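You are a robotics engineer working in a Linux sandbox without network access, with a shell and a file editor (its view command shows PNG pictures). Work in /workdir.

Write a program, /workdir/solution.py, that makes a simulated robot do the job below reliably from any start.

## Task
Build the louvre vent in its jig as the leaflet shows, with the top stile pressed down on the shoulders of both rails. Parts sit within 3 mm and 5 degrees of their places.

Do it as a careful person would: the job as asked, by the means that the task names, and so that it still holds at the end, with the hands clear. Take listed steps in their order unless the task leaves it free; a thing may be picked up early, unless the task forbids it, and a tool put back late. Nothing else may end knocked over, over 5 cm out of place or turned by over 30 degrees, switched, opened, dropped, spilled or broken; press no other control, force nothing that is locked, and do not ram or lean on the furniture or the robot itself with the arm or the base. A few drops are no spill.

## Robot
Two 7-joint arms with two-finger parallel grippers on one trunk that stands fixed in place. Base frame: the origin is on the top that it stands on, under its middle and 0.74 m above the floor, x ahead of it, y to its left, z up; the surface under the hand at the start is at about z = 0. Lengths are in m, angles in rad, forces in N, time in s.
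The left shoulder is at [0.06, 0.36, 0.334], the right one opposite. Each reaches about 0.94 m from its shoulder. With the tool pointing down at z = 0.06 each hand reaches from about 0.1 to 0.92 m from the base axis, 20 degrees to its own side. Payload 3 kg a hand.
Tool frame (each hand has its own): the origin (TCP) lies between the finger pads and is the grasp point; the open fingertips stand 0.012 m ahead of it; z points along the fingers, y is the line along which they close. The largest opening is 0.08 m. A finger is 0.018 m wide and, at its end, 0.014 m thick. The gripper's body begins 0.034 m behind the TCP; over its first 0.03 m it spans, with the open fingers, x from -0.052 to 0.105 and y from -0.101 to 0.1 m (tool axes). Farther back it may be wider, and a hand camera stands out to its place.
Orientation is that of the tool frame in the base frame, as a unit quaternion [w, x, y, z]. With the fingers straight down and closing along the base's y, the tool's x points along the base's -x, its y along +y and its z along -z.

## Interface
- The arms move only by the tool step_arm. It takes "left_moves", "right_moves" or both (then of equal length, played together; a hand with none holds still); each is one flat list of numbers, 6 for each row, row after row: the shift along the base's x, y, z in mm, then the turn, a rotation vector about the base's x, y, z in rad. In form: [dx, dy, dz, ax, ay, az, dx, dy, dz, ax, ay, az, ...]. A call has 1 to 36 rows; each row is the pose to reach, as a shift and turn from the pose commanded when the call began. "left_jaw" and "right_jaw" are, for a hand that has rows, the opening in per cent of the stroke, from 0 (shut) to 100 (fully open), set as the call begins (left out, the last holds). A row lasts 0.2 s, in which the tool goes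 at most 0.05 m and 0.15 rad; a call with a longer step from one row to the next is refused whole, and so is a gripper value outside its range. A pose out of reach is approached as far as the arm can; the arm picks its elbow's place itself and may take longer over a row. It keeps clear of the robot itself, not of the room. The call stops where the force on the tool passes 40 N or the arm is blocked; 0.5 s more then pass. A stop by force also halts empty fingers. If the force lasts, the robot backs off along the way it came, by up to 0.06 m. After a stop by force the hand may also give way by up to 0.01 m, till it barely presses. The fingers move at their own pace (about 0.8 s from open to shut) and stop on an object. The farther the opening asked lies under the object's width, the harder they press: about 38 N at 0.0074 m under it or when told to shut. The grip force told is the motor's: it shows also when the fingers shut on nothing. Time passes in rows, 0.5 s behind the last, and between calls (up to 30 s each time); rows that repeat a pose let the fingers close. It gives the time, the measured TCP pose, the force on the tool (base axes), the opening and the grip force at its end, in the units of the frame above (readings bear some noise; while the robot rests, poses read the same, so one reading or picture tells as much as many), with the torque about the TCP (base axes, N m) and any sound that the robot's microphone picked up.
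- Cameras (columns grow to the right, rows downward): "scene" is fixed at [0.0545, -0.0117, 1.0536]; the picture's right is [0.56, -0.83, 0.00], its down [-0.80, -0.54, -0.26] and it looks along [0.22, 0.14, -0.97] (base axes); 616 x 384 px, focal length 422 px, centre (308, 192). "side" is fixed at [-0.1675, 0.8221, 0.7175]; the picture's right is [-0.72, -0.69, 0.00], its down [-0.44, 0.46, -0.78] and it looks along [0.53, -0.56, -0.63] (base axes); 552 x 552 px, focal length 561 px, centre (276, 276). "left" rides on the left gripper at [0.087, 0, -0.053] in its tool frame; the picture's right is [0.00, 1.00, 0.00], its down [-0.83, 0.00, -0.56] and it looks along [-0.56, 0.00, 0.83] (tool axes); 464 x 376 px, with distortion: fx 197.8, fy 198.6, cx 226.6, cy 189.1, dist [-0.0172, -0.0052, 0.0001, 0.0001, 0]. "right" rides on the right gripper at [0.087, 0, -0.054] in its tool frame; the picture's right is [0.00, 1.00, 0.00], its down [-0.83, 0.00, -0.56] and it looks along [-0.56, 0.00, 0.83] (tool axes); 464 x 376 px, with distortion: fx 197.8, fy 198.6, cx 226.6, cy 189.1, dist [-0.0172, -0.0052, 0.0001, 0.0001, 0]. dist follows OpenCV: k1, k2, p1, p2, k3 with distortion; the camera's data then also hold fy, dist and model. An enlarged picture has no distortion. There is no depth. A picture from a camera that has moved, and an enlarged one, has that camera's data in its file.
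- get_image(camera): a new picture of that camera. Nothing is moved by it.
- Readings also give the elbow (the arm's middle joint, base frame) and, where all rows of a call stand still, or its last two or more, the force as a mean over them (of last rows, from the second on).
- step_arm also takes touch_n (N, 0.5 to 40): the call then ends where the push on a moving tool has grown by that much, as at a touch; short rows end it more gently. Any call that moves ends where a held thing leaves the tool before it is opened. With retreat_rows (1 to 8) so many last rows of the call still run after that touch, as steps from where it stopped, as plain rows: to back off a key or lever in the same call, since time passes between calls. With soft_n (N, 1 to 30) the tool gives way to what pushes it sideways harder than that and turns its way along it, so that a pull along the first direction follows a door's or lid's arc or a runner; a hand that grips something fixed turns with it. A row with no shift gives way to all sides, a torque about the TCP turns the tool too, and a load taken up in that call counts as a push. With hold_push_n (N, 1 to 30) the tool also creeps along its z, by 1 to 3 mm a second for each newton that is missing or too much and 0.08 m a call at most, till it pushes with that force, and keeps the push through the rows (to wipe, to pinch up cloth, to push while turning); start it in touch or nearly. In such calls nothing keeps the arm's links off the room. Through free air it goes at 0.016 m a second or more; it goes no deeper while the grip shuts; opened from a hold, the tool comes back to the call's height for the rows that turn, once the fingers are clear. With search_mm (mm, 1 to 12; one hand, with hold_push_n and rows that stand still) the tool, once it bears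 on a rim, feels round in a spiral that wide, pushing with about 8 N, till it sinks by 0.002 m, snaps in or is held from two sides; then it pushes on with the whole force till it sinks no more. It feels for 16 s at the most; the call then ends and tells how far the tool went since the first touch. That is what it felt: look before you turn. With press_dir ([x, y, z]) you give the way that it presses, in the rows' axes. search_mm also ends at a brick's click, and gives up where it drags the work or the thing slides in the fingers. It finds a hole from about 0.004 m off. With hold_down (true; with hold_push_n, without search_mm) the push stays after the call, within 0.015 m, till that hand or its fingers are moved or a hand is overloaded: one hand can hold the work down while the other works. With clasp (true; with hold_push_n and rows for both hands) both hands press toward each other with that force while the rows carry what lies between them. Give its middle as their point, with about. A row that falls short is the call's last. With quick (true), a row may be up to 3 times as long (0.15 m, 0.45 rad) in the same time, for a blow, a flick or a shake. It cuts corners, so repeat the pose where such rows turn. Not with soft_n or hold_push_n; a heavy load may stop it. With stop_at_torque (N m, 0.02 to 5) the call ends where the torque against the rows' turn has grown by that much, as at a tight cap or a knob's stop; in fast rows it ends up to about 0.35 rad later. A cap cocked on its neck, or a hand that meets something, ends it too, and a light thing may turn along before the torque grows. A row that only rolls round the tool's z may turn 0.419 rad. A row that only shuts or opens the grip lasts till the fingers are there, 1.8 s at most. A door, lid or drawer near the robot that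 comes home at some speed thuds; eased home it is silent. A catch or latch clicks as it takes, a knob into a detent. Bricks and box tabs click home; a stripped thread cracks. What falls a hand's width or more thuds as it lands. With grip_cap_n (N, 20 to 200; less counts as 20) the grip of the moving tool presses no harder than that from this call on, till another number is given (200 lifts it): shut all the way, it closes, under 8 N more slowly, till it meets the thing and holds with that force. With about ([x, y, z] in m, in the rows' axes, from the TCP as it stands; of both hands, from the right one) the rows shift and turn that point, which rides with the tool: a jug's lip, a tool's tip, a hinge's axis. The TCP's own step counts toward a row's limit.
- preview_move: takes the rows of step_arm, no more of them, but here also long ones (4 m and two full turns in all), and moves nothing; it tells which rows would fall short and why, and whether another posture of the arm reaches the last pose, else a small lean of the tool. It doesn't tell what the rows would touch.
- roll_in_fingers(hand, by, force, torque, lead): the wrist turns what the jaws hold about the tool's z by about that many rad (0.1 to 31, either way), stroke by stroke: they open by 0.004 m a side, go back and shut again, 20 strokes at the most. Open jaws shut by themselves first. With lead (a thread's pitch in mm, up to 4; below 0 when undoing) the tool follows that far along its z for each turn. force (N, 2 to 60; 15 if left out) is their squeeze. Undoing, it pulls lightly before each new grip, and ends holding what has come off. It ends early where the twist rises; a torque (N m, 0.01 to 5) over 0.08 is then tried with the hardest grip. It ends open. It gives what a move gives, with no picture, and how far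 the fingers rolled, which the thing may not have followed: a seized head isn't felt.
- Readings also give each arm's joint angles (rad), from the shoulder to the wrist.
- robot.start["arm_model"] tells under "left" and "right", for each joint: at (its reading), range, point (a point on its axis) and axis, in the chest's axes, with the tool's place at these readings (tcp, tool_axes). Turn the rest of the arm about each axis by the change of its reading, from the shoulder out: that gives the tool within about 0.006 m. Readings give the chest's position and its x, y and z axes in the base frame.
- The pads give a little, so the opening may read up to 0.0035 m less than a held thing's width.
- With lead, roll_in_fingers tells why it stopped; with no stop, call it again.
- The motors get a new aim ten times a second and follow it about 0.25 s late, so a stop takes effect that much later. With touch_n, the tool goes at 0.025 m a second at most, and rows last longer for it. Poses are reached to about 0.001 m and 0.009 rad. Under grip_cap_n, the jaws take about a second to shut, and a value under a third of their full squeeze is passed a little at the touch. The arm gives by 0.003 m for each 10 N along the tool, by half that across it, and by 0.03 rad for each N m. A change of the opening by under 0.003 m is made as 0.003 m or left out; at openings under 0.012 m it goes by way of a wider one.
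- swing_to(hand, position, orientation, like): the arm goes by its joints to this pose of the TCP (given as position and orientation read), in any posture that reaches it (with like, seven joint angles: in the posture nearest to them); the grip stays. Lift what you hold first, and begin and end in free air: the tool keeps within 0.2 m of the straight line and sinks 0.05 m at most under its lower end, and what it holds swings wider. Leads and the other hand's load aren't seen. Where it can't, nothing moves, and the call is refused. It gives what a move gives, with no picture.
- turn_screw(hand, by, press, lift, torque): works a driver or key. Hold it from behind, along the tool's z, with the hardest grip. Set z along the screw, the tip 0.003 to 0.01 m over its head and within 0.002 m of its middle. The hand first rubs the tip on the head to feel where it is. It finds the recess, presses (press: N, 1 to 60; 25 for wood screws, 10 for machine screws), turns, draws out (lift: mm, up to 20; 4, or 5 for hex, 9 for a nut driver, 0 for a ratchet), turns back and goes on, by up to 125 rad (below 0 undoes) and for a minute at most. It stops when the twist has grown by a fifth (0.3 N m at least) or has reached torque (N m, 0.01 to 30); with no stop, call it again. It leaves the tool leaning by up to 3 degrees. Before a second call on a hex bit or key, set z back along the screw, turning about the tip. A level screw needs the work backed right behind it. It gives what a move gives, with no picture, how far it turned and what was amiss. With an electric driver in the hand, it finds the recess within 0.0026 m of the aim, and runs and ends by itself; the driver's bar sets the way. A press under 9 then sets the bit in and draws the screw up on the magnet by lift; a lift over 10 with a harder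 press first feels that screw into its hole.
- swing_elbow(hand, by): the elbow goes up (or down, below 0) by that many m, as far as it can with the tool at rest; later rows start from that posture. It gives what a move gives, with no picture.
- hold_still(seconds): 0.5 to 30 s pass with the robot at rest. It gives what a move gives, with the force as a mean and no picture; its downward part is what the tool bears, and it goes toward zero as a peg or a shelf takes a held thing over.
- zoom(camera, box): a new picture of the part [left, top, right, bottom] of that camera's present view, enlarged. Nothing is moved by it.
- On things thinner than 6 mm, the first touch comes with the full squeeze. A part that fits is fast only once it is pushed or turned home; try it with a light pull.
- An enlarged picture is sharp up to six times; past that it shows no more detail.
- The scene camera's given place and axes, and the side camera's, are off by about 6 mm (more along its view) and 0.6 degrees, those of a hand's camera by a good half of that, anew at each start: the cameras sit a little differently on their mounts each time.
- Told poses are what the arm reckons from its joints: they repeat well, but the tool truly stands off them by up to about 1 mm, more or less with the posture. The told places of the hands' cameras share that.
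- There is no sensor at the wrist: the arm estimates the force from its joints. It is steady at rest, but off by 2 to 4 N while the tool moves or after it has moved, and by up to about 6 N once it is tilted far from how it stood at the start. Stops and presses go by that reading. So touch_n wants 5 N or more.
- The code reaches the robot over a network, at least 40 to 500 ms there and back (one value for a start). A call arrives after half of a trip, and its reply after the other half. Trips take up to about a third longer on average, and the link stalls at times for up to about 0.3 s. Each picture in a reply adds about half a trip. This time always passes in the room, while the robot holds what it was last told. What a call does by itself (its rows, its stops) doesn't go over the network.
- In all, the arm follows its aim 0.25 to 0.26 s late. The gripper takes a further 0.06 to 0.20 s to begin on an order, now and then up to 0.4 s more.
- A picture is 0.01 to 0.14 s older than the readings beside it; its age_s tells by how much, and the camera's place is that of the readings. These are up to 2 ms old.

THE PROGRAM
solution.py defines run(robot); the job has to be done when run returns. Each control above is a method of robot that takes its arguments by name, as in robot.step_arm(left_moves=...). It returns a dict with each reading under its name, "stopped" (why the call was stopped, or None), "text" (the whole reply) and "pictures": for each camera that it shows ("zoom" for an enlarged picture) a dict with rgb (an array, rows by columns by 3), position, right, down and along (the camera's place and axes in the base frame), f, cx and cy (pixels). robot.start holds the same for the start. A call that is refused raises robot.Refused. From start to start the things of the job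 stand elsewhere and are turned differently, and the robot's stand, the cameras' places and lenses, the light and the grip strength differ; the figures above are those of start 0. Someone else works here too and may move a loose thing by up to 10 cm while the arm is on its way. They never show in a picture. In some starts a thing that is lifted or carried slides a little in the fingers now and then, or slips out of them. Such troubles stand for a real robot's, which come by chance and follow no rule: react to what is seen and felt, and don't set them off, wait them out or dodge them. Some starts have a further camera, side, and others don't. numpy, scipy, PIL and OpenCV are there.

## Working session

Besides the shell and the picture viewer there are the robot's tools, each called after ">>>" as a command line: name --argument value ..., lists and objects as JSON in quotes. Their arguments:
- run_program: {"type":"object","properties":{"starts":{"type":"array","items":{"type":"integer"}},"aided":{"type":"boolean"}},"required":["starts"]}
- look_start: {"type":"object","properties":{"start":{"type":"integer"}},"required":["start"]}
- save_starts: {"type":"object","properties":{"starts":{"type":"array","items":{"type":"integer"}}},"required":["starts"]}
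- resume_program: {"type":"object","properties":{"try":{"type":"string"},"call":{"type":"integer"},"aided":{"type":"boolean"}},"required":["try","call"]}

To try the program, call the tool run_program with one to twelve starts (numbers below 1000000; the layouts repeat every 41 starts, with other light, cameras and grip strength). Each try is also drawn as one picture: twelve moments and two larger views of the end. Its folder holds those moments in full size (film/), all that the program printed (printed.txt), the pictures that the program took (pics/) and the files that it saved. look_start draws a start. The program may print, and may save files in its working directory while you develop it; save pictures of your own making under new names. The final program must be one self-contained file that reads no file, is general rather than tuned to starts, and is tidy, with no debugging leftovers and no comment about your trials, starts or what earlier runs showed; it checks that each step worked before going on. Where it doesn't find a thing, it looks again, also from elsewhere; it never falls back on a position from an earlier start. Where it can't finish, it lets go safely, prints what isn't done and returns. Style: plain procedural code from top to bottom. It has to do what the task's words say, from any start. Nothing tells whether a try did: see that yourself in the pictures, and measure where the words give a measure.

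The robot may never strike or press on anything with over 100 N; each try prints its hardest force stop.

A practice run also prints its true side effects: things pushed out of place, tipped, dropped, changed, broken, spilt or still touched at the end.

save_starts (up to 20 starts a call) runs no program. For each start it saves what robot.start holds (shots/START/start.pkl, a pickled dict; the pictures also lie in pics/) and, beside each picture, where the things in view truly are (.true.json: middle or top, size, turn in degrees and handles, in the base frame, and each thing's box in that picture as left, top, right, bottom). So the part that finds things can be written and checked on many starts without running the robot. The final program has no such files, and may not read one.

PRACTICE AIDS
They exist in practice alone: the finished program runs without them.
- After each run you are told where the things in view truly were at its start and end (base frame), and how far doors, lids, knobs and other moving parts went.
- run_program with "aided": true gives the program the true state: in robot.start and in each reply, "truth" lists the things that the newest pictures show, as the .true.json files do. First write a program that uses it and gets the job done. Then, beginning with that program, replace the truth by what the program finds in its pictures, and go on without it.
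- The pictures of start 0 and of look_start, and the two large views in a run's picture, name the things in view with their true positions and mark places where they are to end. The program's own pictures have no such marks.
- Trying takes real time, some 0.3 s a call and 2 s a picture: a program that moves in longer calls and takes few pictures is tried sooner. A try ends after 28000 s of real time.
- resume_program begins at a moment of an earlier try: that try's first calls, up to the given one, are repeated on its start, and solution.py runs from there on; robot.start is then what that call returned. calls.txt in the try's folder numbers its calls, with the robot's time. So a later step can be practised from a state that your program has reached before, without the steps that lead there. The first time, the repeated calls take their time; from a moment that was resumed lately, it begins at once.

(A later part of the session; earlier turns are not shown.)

```bash
cd /workdir; cat src/h_know.py
```

```text
# ---------------------------------------------------------------- knowing where everything is

SURVEY = ((0.36, 0.14, 0.5, 22), (0.24, 0.06, 0.52, 0), (0.32, 0.45, 0.52, 8))
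UNSEEN_THINGS = Record(model=Record(boxes=block((0.2, 1), (-0.6, 0.9), (0, 0.28))[None]), pose=np.eye(4))


def all_of(job, model):
    return [thing for thing in job.things if thing.model is model]


def corners(thing):
    return apply(thing.pose, thing.model.edges[~thing.model.hollow, 0])


def others(job, *things):
    return boxes_of([thing for thing in job.things if thing not in things])


def top_of(model, T):
    return T[2, 3] + reach_down(model, T)


def occupant(job, model, seat, proud=0.002):
    """The part that sits in this seat, or stands in it up to 'proud' too high."""
    for part in all_of(job, model):
        errors = difference(seat @ model.symmetries, part.pose)
        if (length(errors[0, :2]) < 0.005 and -0.004 < top_of(model, part.pose) - top_of(model, seat) < proud
                and length(errors[:, 3:]).min() < 5 * DEG and not any(arm.load is part for arm in job.arms)):
            return part
    return None


def steps_of(job):
    """The steps of the leaflet in their order: the kind of part, its seats, and how deep it goes into them."""
    pocket = raised(job.jig.pose, 0.024)
    bottom = occupant(job, STILE, pocket)
    base = bottom.pose if bottom else pocket
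    slots = sorted(raised(base @ SLOTS, 0.055), key=lambda slot: -slot[1, 3])
    return ([Record(name="the bottom stile", model=STILE, seats=pocket[None], depth=0.012)]
            + [Record(name=f"slat {k + 1}", model=SLAT, seats=slot[None], depth=0.024) for k, slot in enumerate(slots)]
            + [Record(name="the rails", model=RAIL, seats=raised(base @ MORTISES, 0.055), depth=0.024),
               Record(name="the top stile", model=STILE, seats=raised(base, 0.134)[None], depth=0.024)])


def built_in(job):
    return list(filter(None, (occupant(job, step.model, seat) for step in steps_of(job) for seat in step.seats)))


def loose(job, model):
    """The parts of this kind that are not built in, the nearest to the jig first."""
    seated = built_in(job)
    return sorted((part for part in all_of(job, model) if part not in seated),
                  key=lambda part: length((part.pose - job.jig.pose)[:2, 3]))


def fit_standing(job, part, views):
    """Fits a slat or rail that stands in a hole, where it may lean and stand proud."""
    axes = part.pose[:3, :3]
    foot = -0.067 * np.sign(axes[2, 2]) * axes[:, 2]
    return fit(part.model, part.pose, views, doubt((1, 1, 2), (1.5, 1.5, 1), axes, foot), others(job, part))


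def add_thing(job, model, T):
    job.things.append(Record(model=model, pose=T, studied=False, setbacks=0))
    return job.things[-1]


def find_in_rack(job, views):
    """Takes in the slats that stand in the rack. They tell which way its slots run, as its square outline doesn't."""
    rack, options = all_of(job, RACK)[0], []
    for T in rack.pose @ turn(Z, np.array([0, np.pi / 2])):
        seats = [seat for seat in raised(T @ RACK_SLOTS, 0.052) if not occupant(job, SLAT, seat, 0.02)]
        trial = [add_thing(job, SLAT, seat) for seat in seats]
        results = [result for result in (fit_standing(job, slat, views) for slat in trial) if result.outline > 0.45]
        job.things = [thing for thing in job.things if thing not in trial]
        options.append((-len(seats), sum(result.merit for result in results), T, results))
    rack.pose, results = max(options, key=lambda option: option[:2])[2:]
    for result in sorted(results, key=lambda result: -result.merit)[:KIT[SLAT] - len(all_of(job, SLAT))]:
        add_thing(job, SLAT, result.pose).studied = True


def find(job, model, views):
    """Takes in one further thing of this kind, where the views show one. Slats hide much of the rack's outline."""
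    covers = others(job)
    results = [measure(model, T, views, covers, 1.5) for T in search(model, views, job.things)]
    if len(model.grips):
        seats = [seat for step in steps_of(job) if step.model is model
                 for seat in step.seats if not occupant(job, model, seat, 0.02)]
        results += [fit(model, raised(seat, proud), views, doubt((1.5, 1.5, 3), 1), covers)
                    for seat in seats for proud in (0, 0.011, 0.022)]
        supports = np.r_[TABLE, CAMERA_POST, covers]
        results = [result for result in results if clearance(carried(result.pose, model.boxes), supports) < 0.006]
    solid, least = boxes_of(all_of(job, model) + all_of(job, LEAFLET)), 0.35 if model is RACK else 0.5
    results = [result for result in results if result.outline > least and result.merit > 20
               and clearance(carried(result.pose, model.boxes[:1]), solid) > -0.005]
    if results:
        add_thing(job, model, max(results, key=lambda result: result.merit).pose)
    return bool(results)


def missing(job):
    return [model for model, count in KIT.items() if len(all_of(job, model)) < count]


def find_missing(job, views):
    """Takes in all that the views show of what is missing: the jig first, and slats outside the rack last."""
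    for model in missing(job):
        if model is SLAT and all_of(job, RACK):
            find_in_rack(job, views)
    for model in sorted(missing(job), key=lambda model: model is SLAT):
        while model in missing(job) and find(job, model, views):
            job.jig = all_of(job, JIG)[0]
        if model is RACK and all_of(job, RACK):
            find_in_rack(job, views)
        if not job.jig:
            return


def survey(job, scatter):
    """Wide views of the whole table from above, with both hands."""
    views = []
    job.things.append(UNSEEN_THINGS)
    try:
        for arm in job.arms:
            park(job, arm.other)
            changes = scatter * job.random.uniform(-1, 1, (len(SURVEY), 4)) * [0.12, 0.12, 0.03, 12]
            for x, y, z, tilt in SURVEY + changes:
                tool = looking_down(x, 0.05 + y * np.sign(arm.points[0, 1]), z, 0, tilt * DEG)
                costs, joints = add_postures(job, arm, np.array([[tool, tool]]), np.zeros(1), obstacles_for(job, arm))
                if np.isfinite(costs[0]):
                    travel(job, arm, joints[0, 0])
                    views.append(look(job, arm))
    finally:
        job.things.remove(UNSEEN_THINGS)
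    return views


def tour(job, arms, points, covers, distance, count):
    """Takes the better placed of these arms to stations round the points, and gives it at each of them."""
    plans = {arm: plan_looks(job, arm, points, covers, distance, count) for arm in arms}
    costs = {arm: sum(cost - 20 for cost, _ in plans[arm]) + 0.3 * off_park(arm.other) for arm in arms}
    arm = min(arms, key=costs.get)
    park(job, arm.other)
    for _, joints in plans[arm]:
        travel(job, arm, joints)
        yield arm


def take_stock(job):
    """Looks for what is missing: round the place where it was, then over the whole table, each time from elsewhere."""
    while (missing(job) or not job.calibrated) and job.searches < 5:
        job.searches += 1
        for arm in job.arms:
            if arm.told[2, 3] < 0.22:
                feel(job, arm, raised(arm.aim, 0.22 - arm.told[2, 3]), 15)
        if job.last_seen is not None:
            area = job.last_seen + np.c_[CORNERS * 0.06, np.full(4, 0.02)]
            find_missing(job, [look(job, arm) for arm in tour(job, job.arms, area, others(job), 0.36, 3)])
        if missing(job) or not job.calibrated:
            views = survey(job, job.searches > 1 or job.calibrated)
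            find_missing(job, views)
            tall_things_known = not {LEAFLET, SLAT} & set(missing(job))
            if job.jig and not job.calibrated and (tall_things_known or job.searches > 2):
                calibrate(job, views)


def calibrate(job, wide_views):
    """Finds from views of the jig how the hand cameras truly sit, at work and parked, and measures all things anew."""
    jig, sightings = job.jig, []
    for arm in job.arms:
        for _ in tour(job, [arm], corners(jig), others(job, jig), 0.24, 4):
            view = look(job, arm, corners(jig))
            seen = fit(JIG, jig.pose, [view], doubt(5, 1), others(job, jig))
            if seen.outline > 0.7:
                noise = doubt(0.5, 0.1, lever=(view.pose - jig.pose)[:3, 3])
                variance = inv(seen.information + 100 * np.eye(6)) + noise @ noise.T
                sightings.append((view, seen.pose, inv(np.linalg.cholesky(variance))))
    if min(sum(view.arm is arm for view, _, _ in sightings) for arm in job.arms) < 2:
        job.things, job.jig = [], None
        raise Setback("the jig was not seen well enough")

    def unpacked(values):
        place = flat(*(jig.pose[:2, 3] + values[:2]), 0, np.arctan2(jig.pose[1, 0], jig.pose[0, 0]) + values[2])
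        return place, dict(zip(job.arms, moved(np.eye(4), values[3:].reshape(2, 6))))

    def errors(values):
        place, corrections = unpacked(values)
        return np.concatenate([weights @ difference(seen, view.pose @ inv(view.told @ corrections[view.arm]) @ place)
                               for view, seen, weights in sightings]
                              + [values[3:] / np.tile([0.004] * 3 + [0.006] * 3, 2)])

    jig.pose, corrections = unpacked(least_squares(errors, np.zeros(15), x_scale=MM, loss="soft_l1", f_scale=2).x)
    for arm in job.arms:
        arm.correction = arm.parked_correction = corrections[arm]
        park(job, arm)
    for arm in job.arms:
        view = look(job, arm, corners(jig))
        seen = fit(JIG, jig.pose, [view], doubt(0.7, 0.3, lever=(view.pose - jig.pose)[:3, 3]), others(job, jig))
        if seen.outline > 0.5:
            arm.parked_correction = inv(view.told) @ jig.pose @ inv(seen.pose) @ view.pose
    for view in wide_views:
        view.pose = view.told @ view.arm.correction
    job.things, job.calibrated, job.searches = [jig], True, 1
    find_missing(job, wide_views)


def study(job, part):
    """Measures a loose part from near by."""
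    covers = others(job, part)
    views = [look(job, arm, apply(part.pose, 1.2 * part.model.edges[:, 0]))
             for arm in tour(job, job.arms, corners(part), covers, 0.27, 2)]
    result = measure(part.model, part.pose, views, covers)
    if result.outline < 0.6:
        forget(job, part)
        raise Setback(f"the {part.model.name} is not where it was")
    part.pose, part.studied = result.pose, True


def work_views(job, points, without=None):
    """Views of these points from both hands, each shifted so that it shows the jig and its stile where they are."""
    views = [look(job, arm, points) for arm in job.arms]
    for view, mark in itertools.product(views, (job.jig, occupant(job, STILE, raised(job.jig.pose, 0.024)))):
        if mark and mark is not without:
            seen = fit(mark.model, mark.pose, [view], doubt(0.8, 0.02), others(job, mark))
            if seen.merit > 15:
                view.pose = mark.pose @ inv(seen.pose) @ view.pose
    return views


def measure_load(job, arm, mouth=None):
    """Finds how the held part sits in the fingers, and to the mouth of its seat. Tells whether it sits as before.

    The pads hold it square, but it may slide and turn between them.
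    """
    part, model, grip = arm.load, arm.load.model, arm.grip
    closing, lengthwise = np.round(grip[:3, 1]), np.eye(3)[model.half.argmax()]
    pad_axes = axes_along(np.cross(lengthwise, closing), closing)
    in_plane = 1 - np.abs(closing)
    squared = arm.told @ inv(pose(grip[:3, 3] * in_plane, axes_along(grip[:3, 2] * in_plane, closing)))

    def play(T, scale):
        return doubt((2 * scale, 1, 2 * scale), (0.1, 2 * scale, 0.6), T[:3, :3] @ pad_axes, (arm.told - T)[:3, 3])

    def near_views(T):
        part.pose = T
        if mouth is None:
            return [look(job, each, corners(part)) for each in job.arms]
        return work_views(job, np.r_[corners(part), mouth])

    views, covers = near_views(squared), others(job, part)
    result = fit(model, squared, views, play(squared, 1), covers)
    if result.outline < 0.75:
        wide = [look(job, each) for each in job.arms]
        maps = [evidence(view, model, [thing for thing in job.things if thing is not part]) for view in wide]
        slips = job.random.normal(size=(3, 6000)) * job.random.uniform(0.2, 1, 6000) * [[0.05], [0.01], [0.5]]
        slid = arm.told @ turn(Y, slips[2]) @ inv(arm.told) @ squared @ pose(slips[:2].T @ pad_axes[:, ::2].T)
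        likely = slid[np.argsort(-seen_at(wide, maps, apply(slid, skin(model))).mean((0, 2)))[[0, 1, 2, 4, 8, 16]]]
        results = [fit(model, T, views + wide, play(T, 2.5), covers) for T in [squared, *likely]]
        results[0].merit *= 1.05
        best = max(results, key=lambda result: result.merit).pose
        result = fit(model, best, near_views(best), play(best, 1), covers)
    if result.sides < 0.55:
        raise Setback(f"the {model.name} in the {arm.name} hand was not seen well enough")
    part.pose, arm.grip = result.pose, inv(result.pose) @ arm.told
    change = difference(grip, arm.grip)
    return length(change[:3]) < 0.006 and length(change[3:]) < 5 * DEG
```

```bash
cd /workdir; cat src/i_job.py
```

```text
# ---------------------------------------------------------------- handling parts

def let_go(job, arm, spare, back):
    """Opens the fingers by 'spare' more than the part's width and draws the hand back."""
    arm.load = None
    set_jaws(job, arm, arm.width + spare)
    feel(job, arm, arm.aim @ shift(z=-back), 12)


def close_on(job, arm, part, number):
    """Takes hold of the part, which lies before the open fingers, with its grip of this number."""
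    grip, width = part.model.grips[number], part.model.widths[number]
    goal, start = part.pose @ grip, arm.aim
    feel(job, arm, goal @ shift(z=0.015 - BACK_OFF))
    if feel(job, arm, goal) < 0.004:
        opening = arm.opening
        go(job, arm, arm.aim, rest=4, opening=0)
        if -0.005 < arm.opening - width < 0.003:
            arm.load, arm.grip, arm.width = part, grip @ inv(goal) @ arm.told, width
            return
        set_jaws(job, arm, opening)
    feel(job, arm, start, 15)
    if arm.other.load is not part:
        forget(job, part)
    raise Setback(f"the {arm.name} hand did not get hold of the {part.model.name}")


def look_again(job, arm, part):
    """Checks from the hand's place that a loose part still lies where it was."""
    view = look(job, arm, apply(part.pose, 1.3 * part.model.edges[:, 0]))
    if abs(part.pose[2, part.model.half.argmax()]) > 0.95:
        result = fit_standing(job, part, [view])
    else:
        result = fit(part.model, part.pose, [view], doubt((4, 4, 1), (0.5, 0.5, 2)), others(job, part))
    if result.count > 20 and result.outline < 0.55:
        forget(job, part)
        raise Setback(f"the {part.model.name} is not where it was")
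    change, part.pose = difference(part.pose, result.pose), result.pose
    if length(change[:3]) > 0.005 or length(change[3:]) > 5 * DEG:
        part.studied = False
        raise Setback(f"the {part.model.name} has shifted")


def pick(job, part, plan):
    """Grips a loose part, lifts it and sees how it hangs."""
    arm = plan.arm
    park(job, arm.other)
    set_jaws(job, arm, plan.picks.openings[plan.given])
    travel(job, arm, plan.picks.joints[plan.given])
    look_again(job, arm, part)
    close_on(job, arm, part, plan.given)
    if feel(job, arm, raised(arm.aim, LIFT), 25) > 0.02:
        let_go(job, arm, 0.01, 0.05)
        forget(job, part)
        raise Setback(f"the {part.model.name} did not come up")
    measure_load(job, arm)


def hand_over(job, part, plan):
    """Passes the held part to the other hand."""
    giver, taker = plan.arm, plan.arm.other
    park(job, taker)
    travel(job, giver, plan.meeting.giver)
    opening = part.model.widths[plan.taken] + 0.024
    set_jaws(job, taker, opening)
    travel(job, taker, plan.meeting.taker)
    as_planned = measure_load(job, giver)
    hand = gripper_boxes(part.pose @ part.model.grips[plan.taken] @ shift(z=np.linspace(-BACK_OFF, 0, 5)), opening)
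    if not as_planned or clearance(hand, gripper_boxes(giver.told, giver.opening + 0.012)).min() < 0.004:
        raise Setback(f"the {part.model.name} has slid in the {giver.name} hand")
    close_on(job, taker, part, plan.taken)
    let_go(job, giver, 0.012, BACK_OFF)
    park(job, giver)


def drag(job, part, plan):
    """Draws a lying part along the table with shut fingertips."""
    arm = plan.arm
    park(job, arm.other)
    set_jaws(job, arm, 0)
    travel(job, arm, plan.joints)
    look_again(job, arm, part)
    spot = part.pose @ plan.spot
    feel(job, arm, spot @ shift(z=-0.03))
    feel(job, arm, spot @ shift(z=0.006), 6, 0.003)
    if length((arm.told - spot)[:3, 3]) < 0.0055:
        go(job, arm, plan.slide @ arm.aim, step=0.006, hold_push_n=7, press_dir=[0, 0, -1])
        part.pose = plan.slide @ part.pose
    feel(job, arm, arm.told @ shift(z=-BACK_OFF), 20)
    forget(job, part)


def fetch(job, step):
    """Picks up a part for this step, or else draws one to where it can be picked up."""
    parts = loose(job, step.model)
    for part in parts:
        if not part.studied:
            study(job, part)
        plan = plan_transfer(job, part, step)
        if plan:
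            return pick(job, part, plan)
    for part in parts:
        plan = plan_drag(job, part, step)
        if plan:
            return drag(job, part, plan)
    raise Setback(f"no {step.model.name} can be picked up")


def height_over(part, seat):
    return part.pose[2, 3] - seat[2, 3]


def wiggle(job, arm):
    """Presses the held part down lightly and works it to and fro, so that it slides off a chamfer that holds it up."""
    twist = min(2.5 * DEG, 1.5 * MM / arm.load.model.half[0])
    strokes = np.diag([2 * MM, 1.5 * MM, twist])[:, None] * np.array([0, 1, 1, 0, -1, -1])[:, None]
    x, y, yaw = strokes.reshape(-1, 3).T
    go(job, arm, np.r_[arm.aim @ inv(arm.grip) @ flat(x, y, 0, yaw) @ arm.grip, [arm.aim]],
       rest=1, hold_push_n=12, press_dir=[0, 0, -1])
    go(job, arm, raised(arm.aim, 0.005))


def put(job, part, step, plan):
    """Lowers the held part into its seat, pushes it home and lets go."""
    arm, model, seat = plan.arm, part.model, plan.puts.seats[plan.given]
    hover = raised(seat, step.depth + HOVER)
    mouth = apply(pose(seat[:3, 3] - (reach_down(model, seat) - step.depth) * Z), np.c_[CORNERS * 0.035, np.zeros(4)])
    park(job, arm.other)
    travel(job, arm, plan.puts.joints[plan.given])
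    for _ in range(2):
        for _ in range(3):
            if not measure_load(job, arm, np.r_[mouth, mouth * [1, 1, 0]]):
                raise Setback(f"the {model.name} has slid in the {arm.name} hand")
            error = difference(part.pose, hover)
            if length(error[:3]) < 0.002 and length(error[3:]) < 1 * DEG:
                break
            feel(job, arm, hover @ arm.grip)
        goal = seat @ arm.grip
        feel(job, arm, raised(goal, step.depth + 0.003), 15)
        feel(job, arm, raised(goal, -0.013), 18, 0.002)
        for _ in range(2):
            if 0.002 < height_over(part, seat) < step.depth + 0.002:
                wiggle(job, arm)
                feel(job, arm, raised(goal, -0.013), 15, 0.002)
        if height_over(part, seat) < step.depth - 0.008:
            break
        feel(job, arm, hover @ arm.grip, 25)
    else:
        raise Setback(f"{step.name} did not go in")
    let_go(job, arm, 0.007, 0.05)
    check_seated(job, part, raised(seat, max(height_over(part, seat), 0)))
    if step.name == "the top stile":
        press(job, part, seat)


def check_seated(job, part, place):
    """Measures a part that has been let go or pressed in its seat."""
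    part.pose = place
    views = work_views(job, np.r_[corners(part), corners(part) * [1, 1, 0]], part)
    if part.model is STILE:
        result = fit(STILE, place, views, doubt((1, 1, 2), 0.7), others(job, part))
    else:
        result = fit_standing(job, part, views)
    part.pose, part.studied = result.pose, True
    if result.outline < 0.5:
        forget(job, part)
        raise Setback(f"the {part.model.name} is not in its seat")


def press(job, part, seat):
    """Presses a part that stands in its seat home with shut fingertips: a stile at both its ends."""
    for x in (-0.112, 0.112) if part.model is STILE else (0,):
        spot = apply(part.pose, (x, 0, 0)) + reach_down(part.model, seat) * Z
        arm, joints = plan_press(job, part, spot)
        park(job, arm.other)
        set_jaws(job, arm, 0)
        travel(job, arm, joints)
        above = arm.aim
        feel(job, arm, raised(above, -0.03))
        feel(job, arm, raised(above, -0.055 - height_over(part, seat)), 15 if part.model is SLAT else 30, 0.002)
        feel(job, arm, above, 20)
    check_seated(job, part, raised(part.pose, -height_over(part, seat) / 2))


def set_down(job, arm):
    """Lays the held part on a free piece of the table: flat where the grip allows it, else as it hangs."""
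    part, model, count = arm.load, arm.load.model, 150
    spots = flat(*job.random.uniform(*work_area(job), (count, 3)).T, job.random.uniform(-np.pi, np.pi, count))
    for axes in (turn(X, job.random.integers(4, size=count) * np.pi / 2) @ model.rest, pose(axes=part.pose[:3, :3])):
        seats = raised(spots @ axes, reach_down(model, spots @ axes))
        seats = seats[clearance(carried(seats, model.boxes), obstacles_for(job, arm, part)[1:]) >= FAR]
        puts = plan_puts(job, arm, part, seats, 0.05, arm.grip[None], np.array([arm.width]), 65 * DEG)
        if np.isfinite(puts.costs[0]):
            park(job, arm.other)
            travel(job, arm, puts.joints[0])
            feel(job, arm, raised(puts.seats[0], 0.03) @ arm.grip, 6)
            break
    feel(job, arm, raised(arm.aim, -arm.aim[2, 3]), 6)
    let_go(job, arm, 0.012, 0.05)
    forget(job, part)


# ---------------------------------------------------------------- the job

def open_steps(job):
    """The steps that are not done, each with its empty seats."""
    steps = steps_of(job)
    for step in steps:
        step.seats = np.array([seat for seat in step.seats if not occupant(job, step.model, seat)])
    return [step for step in steps if len(step.seats)]


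def work_on(job, step):
    """Does the next thing that this step needs."""
    for arm in job.arms:
        if arm.load:
            plan = arm.load.model is step.model and arm.load.setbacks < 5 and plan_transfer(job, arm.load, step)
            if not plan:
                return set_down(job, arm)
            return hand_over(job, arm.load, plan) if plan.meeting else put(job, arm.load, step, plan)
    for seat in step.seats:
        part = occupant(job, step.model, seat, step.depth - 0.005)
        if part:
            return press(job, part, seat)
    return fetch(job, step)


def build(job):
    """Works through the steps till all are done, a part cannot be found, or a step has been tried in vain too often."""
    fewest_empty, tries = np.inf, 0
    while tries < 30:
        tries += 1
        job.chance += tries > 4
        try:
            if not any(arm.load for arm in job.arms):
                take_stock(job)
            if not job.calibrated:
                return
            for part in built_in(job):
                if not part.studied:
                    check_seated(job, part, part.pose)
            steps = open_steps(job)
            if not steps or not loose(job, steps[0].model):
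                return
            empty = sum(len(step.seats) for step in steps)
            if empty < fewest_empty:
                fewest_empty, tries, job.chance = empty, 0, 0
            work_on(job, steps[0])
        except (Setback, job.robot.Refused) as trouble:
            print(trouble)
            job.chance += 1
            for arm in job.arms:
                if arm.load:
                    arm.load.setbacks += 1


def finish(job):
    """Lays down what the hands still hold, takes them clear and tells what is not done."""
    for arm in job.arms * 3:
        try:
            if arm.load:
                set_down(job, arm)
            park(job, arm)
        except (Setback, job.robot.Refused) as trouble:
            print(trouble)
    undone = [step.name for step in open_steps(job)] if job.calibrated else ["everything, as the jig was not found"]
    print("Not done: " + ", ".join(undone) if undone else "The vent is built.")


def run(robot):
    np.seterr(all="ignore")
    arms = [read_arm(robot.start, name) for name in ("left", "right")]
    arms[0].other, arms[1].other = arms[1], arms[0]
    job = Record(robot=robot, arms=arms, things=[], jig=None, calibrated=False, last_seen=None,
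                 searches=0, chance=0, random=np.random.default_rng(0))
    note(job, robot.start)
    for arm in arms:
        arm.aim = arm.told
        go(job, arm, raised(arm.aim, 0.4 - arm.aim[2, 3]), step=0.04)
    try:
        build(job)
    finally:
        finish(job)
```

```bash
cd /workdir; cat src/b_kit.py src/e_fit.py
```

```text
# ---------------------------------------------------------------- the kit, measured in mm

CORNERS = np.array([[1, 1], [-1, 1], [-1, -1], [1, -1]])
SIDES = np.array([[0, 1, 0], [-1, 0, 0], [0, -1, 0], [1, 0, 0]])


def ring(z, half_x, half_y):
    return np.c_[CORNERS * [half_x, half_y], np.full(4, z)] * MM


def solid_edges(sections):
    """Edges (start, end, normals of both faces) of a stack of rectangles (z, half x, half y)."""
    rings = [ring(*section) for section in sections]
    faces = [[-Z] * 4]
    for low, high in zip(rings, rings[1:]):
        faces.append([unit(np.cross(low[(k + 1) % 4] - low[k], high[k] - low[k])) for k in range(4)])
    faces.append([Z] * 4)
    edges = []
    for i, k in itertools.product(range(len(rings)), range(4)):
        edges.append([rings[i][k], rings[i][(k + 1) % 4], faces[i][k], faces[i + 1][k]])
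        if i:
            edges.append([rings[i - 1][k], rings[i][k], faces[i][k - 1], faces[i][k]])
    return np.array(edges)


def hole_edges(mouth, half_x, half_y):
    """Rim and throat of a chamfered hole that opens along the z of the pose 'mouth'."""
    rim, throat = ring(0, half_x + 2, half_y + 2), ring(-2, half_x, half_y)
    edges = []
    for k in range(4):
        slope = unit(Z - SIDES[k])
        edges.append([rim[k], rim[(k + 1) % 4], Z, slope])
        edges.append([throat[k], throat[(k + 1) % 4], slope, -SIDES[k]])
    edges = np.array(edges) @ mouth[:3, :3].T
    edges[:, :2] += mouth[:3, 3]
    return edges


def grips(closing, approach, width, face, depths, offsets, tilts):
    """Rows of (tool pose in the part's frame, width, cost) for fingers that reach 'depth' past a face of the part."""
    found = []
    for side, flip, depth, offset, tilt in itertools.product((1, -1), (1, -1), depths, offsets, tilts):
        tip = 12 * np.cos(tilt * DEG) + 9 * np.sin(abs(tilt) * DEG)
        position = np.cross(closing, approach) * offset - side * approach * (face - depth + tip)
        tool = pose(position * MM, axes_along(side * approach, flip * closing)) @ turn(Y, tilt * DEG)
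        cost = abs(tilt) / 40 + abs(offset) / 80 + 0.4 * (max(depths) - depth) / max(depths)
        found.append((tool, width * MM, cost))
    return found


def shape(name, colour, solids, holes=(), holds=()):
    """A model of convex solids, with holes (mouth, half x, half y) in the first of them, and the grips that hold it."""
    groups = [solid_edges(sections) for sections in solids] + [hole_edges(*hole) for hole in holes]
    counts = [len(group) for group in groups]
    boxes = []
    for sections in solids:
        z, half_x, half_y = np.array(sections).T * MM
        boxes.append(box(shift(z=(z[0] + z[-1]) / 2), (half_x.max(), half_y.max(), (z[-1] - z[0]) / 2)))
    model = Record(name=name, colour=colour, edges=np.concatenate(groups), boxes=np.array(boxes),
                   owner=np.repeat(list(range(len(solids))) + [0] * len(holes), counts),
                   hollow=np.repeat(np.arange(len(groups)) >= len(solids), counts))
    model.half = np.abs(model.edges[:, 0]).max(0)
    model.rest = turn(Y, np.pi / 2) if model.half.argmax() == 2 else np.eye(4)
    model.grips, model.widths, model.grip_costs = [np.array([hold[k] for hold in holds]) for k in range(3)]
    return model


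def mirrored(sections):
    return [(-z, half_x, half_y) for z, half_x, half_y in sections[::-1]]


TILTS = (0, -15, 15, -30, 30, -45, 45)
SLOTS = [flat((k - 2.5) * 30 * MM, 0, 12 * MM, 45 * DEG) for k in range(6)]
MORTISES = [shift(side * 112 * MM, 0, 12 * MM) for side in (-1, 1)]
RACK_SLOTS = [shift(x * MM, y * MM, 33 * MM) for x in (-42.3, 42.3) for y in (-52.3, 0, 52.3)]
STILE_HOLES = [(slot, 14.1, 3.1) for slot in SLOTS] + [(mortise, 10.1, 6.1) for mortise in MORTISES]
TENON = [(55, 10, 6), (75.8, 10, 6), (79, 7.7, 3.7)]
SLAT_END = [(76.5, 14, 3), (79, 12.3, 1.25)]

STILE = shape("stile", "wood", [[(-12, 130, 17), (12, 130, 17)]],
              STILE_HOLES + [(turn(Y, np.pi) @ mouth @ turn(Z, -2 * np.arctan2(mouth[1, 0], mouth[0, 0])), a, b)
                             for mouth, a, b in STILE_HOLES],
              grips(Y, Z, 34, 12, (10, 18), (0, -30, 30, -70, 70, -110, 110), TILTS[:5])
              + grips(Z, Y, 24, 17, (22,), (0, -60, 60, -90, 90), TILTS[:5]))
RAIL = shape("rail", "wood", [[(-55, 18, 17), (55, 18, 17)], TENON, mirrored(TENON)], (),
             grips(Y, Z, 12, 79, (22,), (0,), TILTS) + grips(X, Z, 20, 79, (20,), (-5, 5), TILTS)
             + grips(X, Y, 36, 17, (18, 28), (0, -20, 20, -40, 40), TILTS)
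             + grips(Y, X, 34, 18, (18, 28), (0, -20, 20, -40, 40), TILTS))
SLAT = shape("slat", "slat", [mirrored(SLAT_END) + SLAT_END], (),
             grips(Y, Z, 6, 79, (20,), (0, -4, 4), TILTS)
             + grips(X, Z, 28, 79, (20,), (0,), TILTS[:3])
             + grips(X, Y, 28, 3, (5.2, 12), (0, -25, 25, -45, 45, -65, 65), TILTS[:3])
             + grips(Y, X, 6, 14, (22,), (0, -25, 25, -45, 45, -65, 65), TILTS))
JIG = shape("jig", "green", [[(0, 155, 35), (23.7, 155, 35)]], [(shift(z=23.7 * MM), 130.5, 17.5)])
RACK = shape("slat rack", "green", [[(0, 70.5, 70.5), (33, 70.5, 70.5)]])
STAND = shape("rail stand", "green", [[(0, 28, 65), (30, 28, 65)]],
              [(shift(0, y * MM, 30 * MM), 10.2, 6.3) for y in (-40, 40)])
LEAFLET = shape("leaflet", "paper", [[(-2, 148.5, 210), (0, 148.5, 210)]])
LEAFLET.rest = shift(z=8 * MM) @ turn(Y, -60 * DEG) @ shift(148.5 * MM)
LEAFLET.boxes = np.array([block((-0.158, 0.152), (-0.216, 0.216), (-0.17, 0.002))])
JIG.boxes = np.array([JIG.boxes[0], block((-0.176, 0.176), (-0.011, 0.011), (0, 0.005))])
RACK.boxes = np.array([RACK.boxes[0], block((-0.011, 0.011), (-0.092, 0.092), (0, 0.005))])
STAND.boxes = np.array([STAND.boxes[0], block((-0.011, 0.011), (-0.086, 0.086), (0, 0.005))])

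HALF_TURNS = np.array([np.eye(4), turn(Z, np.pi), turn(X, np.pi), turn(Y, np.pi)])
STILE.symmetries, RAIL.symmetries, SLAT.symmetries = HALF_TURNS[:2], HALF_TURNS, HALF_TURNS
KIT = {JIG: 1, RACK: 1, STAND: 1, SLAT: 6, LEAFLET: 1, STILE: 2, RAIL: 2}


# ---------------------------------------------------------------- measuring things in pictures

TINTS = dict(wood=(0.28, -0.45), slat=(0.31, -0.39), green=(-0.11, -0.27))
SAMPLE_STEP = 6


def project(view, points):
    """The pixels at which a view shows the points, and their distance along it."""
    local = (points - view.pose[:3, 3]) @ view.pose[:3, :3]
    return view.centre + view.f * local[..., :2] / np.maximum(local[..., 2:], 0.01), local[..., 2]


def rays(view, pixels):
    return np.c_[(pixels - view.centre) / view.f, np.ones(len(pixels))] @ view.pose[:3, :3].T


def in_frame(view, pixels, border=0):
    return np.all((pixels >= border) & (pixels <= np.array(view.rgb.shape[1::-1]) - 1 - border), axis=-1)


def sample(image, pixels):
    pixels = np.clip(pixels, -9, 9999).astype(np.float32)
    return cv2.remap(image, pixels[..., 0], pixels[..., 1], cv2.INTER_LINEAR)


def likeness(rgb, colour):
    """How well white-balanced pixels (1 is the table's brightness) match a colour, from 0 to 1."""
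    if colour == "paper":
        return np.clip((rgb[..., 1] - 0.6) / 0.3, 0, 1)
    rgb, tint = rgb + 0.02, np.array(TINTS[colour], np.float32)
    red, blue = np.log(rgb[..., 0] / rgb[..., 1]), np.log(rgb[..., 2] / rgb[..., 1])
    depth = (red * tint[0] + blue * tint[1]) / (tint @ tint)
    stray = (red * tint[1] - blue * tint[0]) / length(tint)
    score = np.clip((depth - 0.3) / 0.3, 0, 1) * np.clip((0.22 - np.abs(stray)) / 0.1, 0, 1)
    return score * np.clip((1.05 - rgb[..., 1]) / 0.3, 0, 1) if colour == "slat" else score


def visible_samples(model, T, view, covers):
    """Points on the model's edges that the view shows, their edges' numbers, and how their faces are turned to it.

    The points lie closer together where an edge is nearer to the camera.
    """
    edges, eye = model.edges, view.pose[:3, 3]
    local_eye = apply(inv(T), eye)
    ways = unit(edges[:, 1] - edges[:, 0])
    runs = dot(edges[:, :2] - local_eye, ways[:, None])
    distances = np.maximum(length(np.cross(edges[:, 0] - local_eye, ways)), MM * view.f / SAMPLE_STEP)
    first, last = np.arcsinh(runs.T / distances)
    counts = np.round((last - first) * view.f / SAMPLE_STEP).astype(int)
    index = np.repeat(np.arange(len(edges)), counts)
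    share = np.concatenate([np.arange(1, n + 1) / (n + 1) for n in counts])
    run = distances[index] * np.sinh(first[index] + share * (last - first)[index]) - runs[index, 0]
    points = edges[index, 0] + run[:, None] * ways[index]
    toward = unit(local_eye - points)
    facing = dot(edges[index, 2:], toward[:, None])
    keep = np.where(model.hollow[index], (facing[:, 0] > 0.12) & (toward[:, 2] * np.sign(points[:, 2]) > 0.3),
                    facing.max(1) > 0.12)
    pixels, depth = project(view, apply(T, points))
    keep &= in_frame(view, pixels, 5) & (depth > 0.02)
    for k in range(1 + model.owner.max()):
        keep[keep] &= ~(hidden(points[keep], local_eye, model.boxes[k, None]) & (model.owner[index[keep]] != k))
    keep[keep] &= ~hidden(apply(T, points[keep]), eye, np.concatenate([covers, view.covers]))
    return points[keep], index[keep], facing[keep]


def edge_candidates(model, T, view, covers, spread):
    """Searches across each visible edge of the model for the edges in the picture that it may be."""
    points, index, facing = visible_samples(model, T, view, covers)
    if len(points) < 4:
        return None
    edges, rows = model.edges[index], np.arange(len(points))
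    pixels, depth = project(view, apply(T, points))
    tangent = unit(project(view, apply(T, points + 0.01 * (edges[:, 1] - edges[:, 0])))[0] - pixels)
    front, back = edges[rows, 2 + facing.argmax(1)], edges[rows, 3 - facing.argmax(1)]
    inward = project(view, apply(T, points + MM * unit(front * dot(front, back)[:, None] - back)))[0] - pixels
    normal = tangent[:, ::-1] * [1, -1]
    normal *= np.where(dot(inward, normal) > 0, -1, 1)[:, None]
    outline = (facing.min(1) < 0) & ~model.hollow[index]
    ends = outline & (np.abs(unit(edges[:, 1] - edges[:, 0])[:, model.half.argmax()]) < 0.5)

    slope = np.c_[normal, -dot(normal, pixels - view.centre) / view.f]
    gradient = slope * (view.f / depth)[:, None] @ view.pose[:3, :3].T
    jacobian = np.c_[gradient, np.cross(points @ T[:3, :3].T, gradient)]
    reach = int(np.clip(3 * length(jacobian @ spread).max() + 3, 4, 90))

    steps = np.arange(-reach - 4, reach + 5)
    line = pixels[:, None] + steps[None, :, None] * normal[:, None]
    profile = np.mean([sample(view.rgb, line + k * tangent[:, None]) for k in (-2, -1, 0, 1, 2)], 0)
    contrast = length(profile[:, 2:] - profile[:, :-2]) / (profile[:, 1:-1].mean(2) + 0.15)
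    before, middle, after = contrast[:, 2:-4], contrast[:, 3:-3], contrast[:, 4:-2]
    match = likeness(profile, model.colour)
    inside, outside = np.maximum(match[:, 2:-6], match[:, 1:-7]), match[:, 7:-1]
    weight = middle ** 2 / (middle ** 2 + 0.08 ** 2) * inside * np.where(outline[:, None], 1 - 0.55 * outside, 0.6)
    weight *= (middle > before) & (middle >= after) & in_frame(view, line[:, 4:-4], 3)
    offset = steps[4:-4] + 0.5 * (before - after) / np.minimum(before - 2 * middle + after, -1e-6)
    best = np.argsort(-weight, axis=1)[:, :6]
    return outline, ends, jacobian, np.take_along_axis(offset, best, 1), np.take_along_axis(weight, best, 1)


def nearest_edges(offsets, weights, expected, width):
    """For each guess and sample: the offset of the likeliest edge, and its weight."""
    weights = weights * np.exp(-0.5 * ((offsets - expected[..., None]) / width) ** 2)
    return offsets[np.arange(len(offsets)), weights.argmax(-1)], weights.max(-1)


def doubt(shift_mm, turn_deg, axes=np.eye(3), lever=(0, 0, 0)):
    """Likely errors of a pose along 'axes', as columns. It turns about the point that lies 'lever' from its origin."""
    spread = np.zeros((6, 6))
    spread[:3, :3], spread[3:, 3:] = axes * np.multiply(shift_mm, MM), axes * np.multiply(turn_deg, DEG)
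    spread[:3, 3:] = np.cross(lever, spread[3:, 3:].T).T
    return spread


def fit(model, T, views, spread, covers):
    """Lays the model's edges on those in the views. Gives the pose, a merit, and the share of the outline found.

    As 'sides' that share is plain; as 'outline' it is lowered where the thing's ends were not found.
    """
    random = np.random.default_rng(0)
    state, rest = np.zeros(6), 1.0
    for guesses in (48, 12, 1):
        found = [edge_candidates(model, moved(T, spread @ state), view, covers, spread * rest) for view in views]
        if not any(found):
            return Record(pose=T, sides=0.0, outline=0.0, merit=-np.inf, count=0)
        outline, ends, effect, offsets, weights = map(np.concatenate, zip(*filter(None, found)))
        jacobian = effect @ spread
        trials = random.normal(size=(guesses, 6)) * rest * 1.2
        trials[0] = 0
        for width in np.r_[np.geomspace(np.clip(np.median(length(jacobian)) * rest * 0.6, 1.5, 14), 1, 10), 1, 1]:
            offset, weight = nearest_edges(offsets, weights, trials @ jacobian.T, width)
            weighted = (weight * 0.3 / width ** 2)[..., None] * jacobian
            trials = np.linalg.solve(weighted.swapaxes(1, 2) @ jacobian + np.eye(6),
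                                     (np.einsum("gnj,gn->gj", weighted, offset) - state)[..., None])[..., 0]
        weight = nearest_edges(offsets, weights, trials @ jacobian.T, 1.2)[1]
        best = np.argmax(weight.sum(1) - 1.5 * dot(trials + state, trials + state))
        state, weight, rest = state + trials[best], weight[best], rest * 0.2
    seen = weight > 0.15
    sides, ends_share = seen[outline].sum() / (outline.sum() + 3), (seen[ends].sum() + 2) / (ends.sum() + 3)
    return Record(pose=moved(T, spread @ state), merit=np.sum(weight - 0.12),
                  information=(0.3 * weight[:, None] * effect).T @ effect,
                  sides=sides, outline=min(sides, ends_share + 0.3), count=outline.sum())
```

```bash
cd /workdir; cat src/g_act.py; cat src/a_geom.py
```

```text
# ---------------------------------------------------------------- moving and looking

def forget(job, thing):
    """Marks a thing as one to be looked for, first round the place where it was."""
    job.things.remove(thing)
    job.last_seen, job.searches = thing.pose[:3, 3] * [1, 1, 0], 0


def note(job, reply):
    """Takes in the readings, and raises where a held part has gone."""
    job.stopped = reply.get("stopped")
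    if "left the tool" in (job.stopped or ""):
        name = "right" if "right" in job.stopped else "left"
        reply = job.robot.step_arm(**{name + "_moves": [0.0] * 24, name + "_jaw": 0})
    for arm in job.arms:
        w, x, y, z = reply[arm.name + "_orientation"]
        arm.told = pose(reply[arm.name + "_position"], Rotation.from_quat([x, y, z, w]).as_matrix())
        arm.joints, arm.force = np.array(reply[arm.name + "_joint angles"]), np.array(reply[arm.name + "_force"])
        arm.opening = reply[arm.name + "_finger_gap"]
        if arm.load:
            arm.load.pose = arm.told @ inv(arm.grip)
    for arm in job.arms:
        if arm.load and arm.opening < 0.4 * arm.width:
            part, arm.load, arm.aim = arm.load, None, arm.told
            if arm.other.load is not part:
                forget(job, part)
            raise Setback(f"the {part.model.name} slipped out of the {arm.name} hand")


def go(job, arm, goal, step=0.015, rest=0, opening=None, **options):
    """Moves the tool straight to the goal, or through a list of poses. Tells whether it got there without a stop."""
    start, rows = arm.aim, [arm.aim]
    for end in np.reshape(goal, (-1, 4, 4)):
        way = difference(rows[-1], end)
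        count = int(np.ceil(max(length(way[:3]) / step, length(way[3:]) / (6 * min(step, 0.02)), 0.5)))
        rows += list(moved(rows[-1], np.outer(np.arange(1, count + 1) / count, way)))
    rows = rows[1:] + rows[-1:] * rest
    rows = np.array(rows)[np.unique(np.linspace(0, len(rows) - 1, 36).round().astype(int))]
    options[arm.name + "_moves"] = (difference(start, rows) * [1000, 1000, 1000, 1, 1, 1]).ravel().tolist()
    if opening is not None:
        options[arm.name + "_jaw"] = float(np.clip(opening / 0.08 * 100, 0, 100))
    note(job, job.robot.step_arm(**options))
    way, got = difference(start, rows[-1]), difference(start, arm.told)
    arm.aim = moved(start, way * dot(got[:3], way[:3]) / max(dot(way[:3], way[:3]), 1e-9)) if job.stopped else rows[-1]
    if length(difference(arm.aim, arm.told)[:3]) > 0.002:
        arm.aim = arm.told
    return not job.stopped and length(difference(rows[-1], arm.told)[:3]) < 0.005


def feel(job, arm, goal, force=8.0, step=0.005):
    """Moves slowly toward the goal till something is touched. Gives how far short of it the tool ends."""
    go(job, arm, goal, step=step, rest=1, touch_n=force)
    return length((goal - arm.told)[:3, 3])


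def set_jaws(job, arm, opening):
    go(job, arm, arm.aim, rest=2, opening=opening)


def swing(job, arm, joints):
    """One straight joint move, in halves where the tool would stray too far from a straight line."""
    tools = tool_at(arm, np.linspace(arm.joints, joints, 21))
    places = tools[:, :3, 3]
    stray = length(places - np.linspace(places[0], places[-1], 21)).max()
    if stray > 0.15 or places[:, 2].min() < places[[0, -1], 2].min() - 0.035:
        swing(job, arm, (arm.joints + joints) / 2)
        swing(job, arm, joints)
        return
    x, y, z, w = Rotation.from_matrix(tools[-1, :3, :3]).as_quat().tolist()
    arm.trail = [arm.joints] + arm.trail[:7]
    note(job, job.robot.swing_to(hand=arm.name, position=places[-1].tolist(),
                                 orientation=[w, x, y, z], like=joints.tolist()))
    arm.aim = arm.told if job.stopped else tools[-1]
    if job.stopped or length(arm.told[:3, 3] - places[-1]) > 0.005:
        raise Setback(f"the {arm.name} arm was stopped on its way: {job.stopped}")


def travel(job, arm, joints):
    if np.abs(arm.joints - joints).max() > 0.01:
        for waypoint in plan_route(job, arm, joints):
            swing(job, arm, waypoint)


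def parked(arm):
    return off_park(arm) < 0.15


def park(job, arm):
    if not parked(arm):
        travel(job, arm, PARK)


def look(job, arm, points=None):
    """A view from the hand's camera: all of it, or enlarged round the points."""
    lens = arm.lens
    size, corner = np.array(lens["rgb"].shape[1::-1], float), np.zeros(2)
    extent = size
    if points is not None:
        camera = Record(pose=arm.told @ MOUNT, f=lens["f"], centre=np.array([lens["cx"], lens["cy"]]))
        pixels = np.clip(project(camera, points)[0], 0, size)
        extent = size * np.clip(1.15 * (np.ptp(pixels, axis=0) / size).max() + 0.04, 0.2, 1)
        corner = np.clip((pixels.min(0) + pixels.max(0) - extent) / 2, 0, size - extent)
    window = np.r_[np.ceil(corner), np.floor(corner + extent)].tolist()
    picture = job.robot.zoom(camera=arm.name, box=window)["pictures"]["zoom"]
    axes = np.array([picture["right"], picture["down"], picture["along"]]).T
    told = pose(picture["position"], Rotation.from_matrix(axes).as_matrix())
    covers = [gripper_boxes(arm.told, arm.opening)[:5], link_boxes(arm, arm.joints)[:4], arm.base, CAMERA_POST,
              gripper_boxes(arm.other.told, arm.other.opening), link_boxes(arm.other, arm.other.joints), arm.other.base]
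    correction = arm.parked_correction if parked(arm) else arm.correction
    view = Record(arm=arm, told=told, pose=told @ correction, f=picture["f"],
                  centre=np.array([picture["cx"], picture["cy"]]) - 0.5,
                  rgb=cv2.GaussianBlur(picture["rgb"].astype(np.float32), (0, 0), 0.6), covers=np.concatenate(covers))
    if arm.white is None:
        arm.white = table_colour(view)
    view.rgb /= arm.white
    return view


def table_colour(view):
    """The colour of the bare, grey table in a view of it."""
    spots = np.stack(np.meshgrid(np.linspace(0.12, 0.55, 60), np.linspace(-0.4, 0.5, 120), 0), -1).reshape(-1, 3)
    pixels = project(view, spots)[0]
    shown = in_frame(view, pixels) & ~hidden(spots, view.pose[:3, 3], view.covers)
    colours = sample(view.rgb, pixels[None, shown])[0] + 1
    warmth = colours[:, 0] / colours[:, 2]
    return np.median(colours[warmth < np.quantile(warmth, 0.6)], axis=0)


def looking_down(x, y, z, yaw, tilt):
    """The tool pose whose camera stands at x, y, z and looks 'tilt' off straight down, toward 'yaw'."""
    return flat(x, y, z, yaw - np.pi / 2) @ turn(X, np.pi + tilt) @ turn(Z, np.pi) @ inv(MOUNT)
"""Builds the louvre vent in its jig: bottom stile, six slats, two rails, top stile.

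The hand cameras find each thing by its colour and measure it by laying a model on its edges.
Every grip and way is planned against boxes that stand for the things and the robot.
"""
import itertools

import cv2
import numpy as np
from scipy.ndimage import minimum_filter
from scipy.optimize import least_squares
from scipy.spatial.transform import Rotation

MM = 0.001
DEG = np.pi / 180
X, Y, Z = np.eye(3)


class Record:
    """A bundle of named values."""

    def __init__(self, **fields):
        self.__dict__.update(fields)


class Setback(Exception):
    """A step did not work out."""


def combinations(*choices):
    """Every combination of the choices, as one array for each of them."""
    return np.array(list(itertools.product(*choices))).T


# ---------------------------------------------------------------- poses (4 x 4 matrices, singly or in arrays)

def pose(position=(0, 0, 0), axes=np.eye(3)):
    T = np.zeros(np.broadcast_shapes(np.shape(position)[:-1], np.shape(axes)[:-2]) + (4, 4))
    T[..., :3, :3], T[..., :3, 3], T[..., 3, 3] = axes, position, 1
    return T


def rotation(vector):
    return Rotation.from_rotvec(np.reshape(vector, (-1, 3))).as_matrix().reshape(np.shape(vector)[:-1] + (3, 3))


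def shift(x=0.0, y=0.0, z=0.0):
    return pose(np.stack(np.broadcast_arrays(x, y, z), -1))


def turn(axis, angle):
    return pose(axes=rotation(np.multiply.outer(angle, axis)))


def flat(x, y, z, yaw):
    return shift(x, y, z) @ turn(Z, yaw)


def inv(T):
    return np.linalg.inv(T)


def apply(T, points):
    origin = T[:3, 3] if T.ndim == 2 else T[..., None, :3, 3]
    return origin + np.asarray(points, float) @ T[..., :3, :3].swapaxes(-1, -2)


def difference(A, B):
    """Shift and rotation vector, in base axes, that lead from pose A to pose B."""
    way = B[..., :3, 3] - A[..., :3, 3]
    twist = Rotation.from_matrix((B[..., :3, :3] @ A[..., :3, :3].swapaxes(-1, -2)).reshape(-1, 3, 3)).as_rotvec()
    return np.concatenate([way, twist.reshape(way.shape)], -1)


def moved(T, six):
    """Pose T shifted, and turned about its own origin, in base axes."""
    return pose(T[..., :3, 3] + six[..., :3], rotation(six[..., 3:]) @ T[..., :3, :3])


def raised(T, height):
    return shift(z=height) @ T


def length(v):
    return np.linalg.norm(v, axis=-1)


def unit(v):
    return v / length(v)[..., None]


def dot(a, b):
    return np.sum(a * b, axis=-1)


def axes_along(z, near_y):
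    """Axes with this z, and y as near as can be to the given direction."""
    x = unit(np.cross(near_y, z))
    return np.stack([x, np.cross(unit(z), x), unit(z)], -1)


# ---------------------------------------------------------------- boxes

FAR = 0.03


def box(T, half, rounding=0.0):
    """A box is a pose whose last row holds its half sizes and the radius by which it is padded."""
    return np.vstack([T[:3], np.r_[half, rounding]])


def block(x, y, z, rounding=0.0):
    limits = np.array([x, y, z])
    return box(pose(limits.mean(1)), np.ptp(limits, axis=1) / 2, rounding)


def rod(start, end, radius):
    way = np.subtract(end, start)
    return box(pose(start + way / 2, axes_along(way, np.array([0.36, 0.48, 0.8]))), (0, 0, length(way) / 2), radius)


def carried(T, boxes):
    """The boxes in the base frame when their own frame is at T."""
    result = T[..., None, :, :3] @ boxes[..., :3, :]
    result[..., :3, 3] += T[..., None, :3, 3]
    result[..., 3, :] = boxes[..., 3, :]
    return result


def clearance(bodies, obstacles):
    """The least distance between two sets of boxes, up to FAR; below 0 where they overlap."""
    A, B = np.broadcast_arrays(bodies[..., :, None, :, :], obstacles[..., None, :, :, :])
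    offset = np.einsum("...i,...ij->...j", A[..., :3, 3] - B[..., :3, 3], B[..., :3, :3])
    size = (length(bodies[..., 3, :3]) + bodies[..., 3, 3])[..., None] + B[..., 3, 3]
    near = length(np.maximum(np.abs(offset) - B[..., 3, :3], 0)) - size < FAR
    A, B, offset = A[near], B[near], offset[near]
    edges = A[:, :3, :3].swapaxes(1, 2) @ B[:, :3, :3]
    on_a = offset
    for _ in range(3):
        on_b = np.clip(on_a, -B[:, 3, :3], B[:, 3, :3])
        in_a = np.clip(dot(edges, (on_b - offset)[:, None]), -A[:, 3, :3], A[:, 3, :3])
        on_a = offset + np.einsum("ni,nij->nj", in_a, edges)
    crossed = np.cross(edges[:, :, None], np.eye(3)).reshape(-1, 9, 3)
    axes = [np.broadcast_to(np.eye(3), edges.shape), edges, crossed, (on_a - on_b)[:, None]]
    axes = unit(np.concatenate(axes, 1) + 1e-9)
    extents = np.abs(axes) @ B[:, 3, :3, None] + np.abs(axes @ edges.swapaxes(1, 2)) @ A[:, 3, :3, None]
    gaps = np.full(near.shape, FAR)
    gaps[near] = (np.abs(axes @ offset[..., None]) - extents).max((1, 2)) - A[:, 3, 3] - B[:, 3, 3]
    return gaps.min((-1, -2), initial=FAR)


def hidden(points, eye, boxes):
    """Which points have a box between them and the eye."""
    result = np.zeros(len(points), bool)
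    for cover in boxes:
        start, half = (points - cover[:3, 3]) @ cover[:3, :3], cover[3, :3] + cover[3, 3]
        way = (eye - points) @ cover[:3, :3] + 1e-12
        one, other = (-half - start) / way, (half - start) / way
        near, far = np.minimum(one, other).max(1), np.maximum(one, other).min(1)
        result |= (near < far) & (far > 0.004) & (near < 1)
    return result
```

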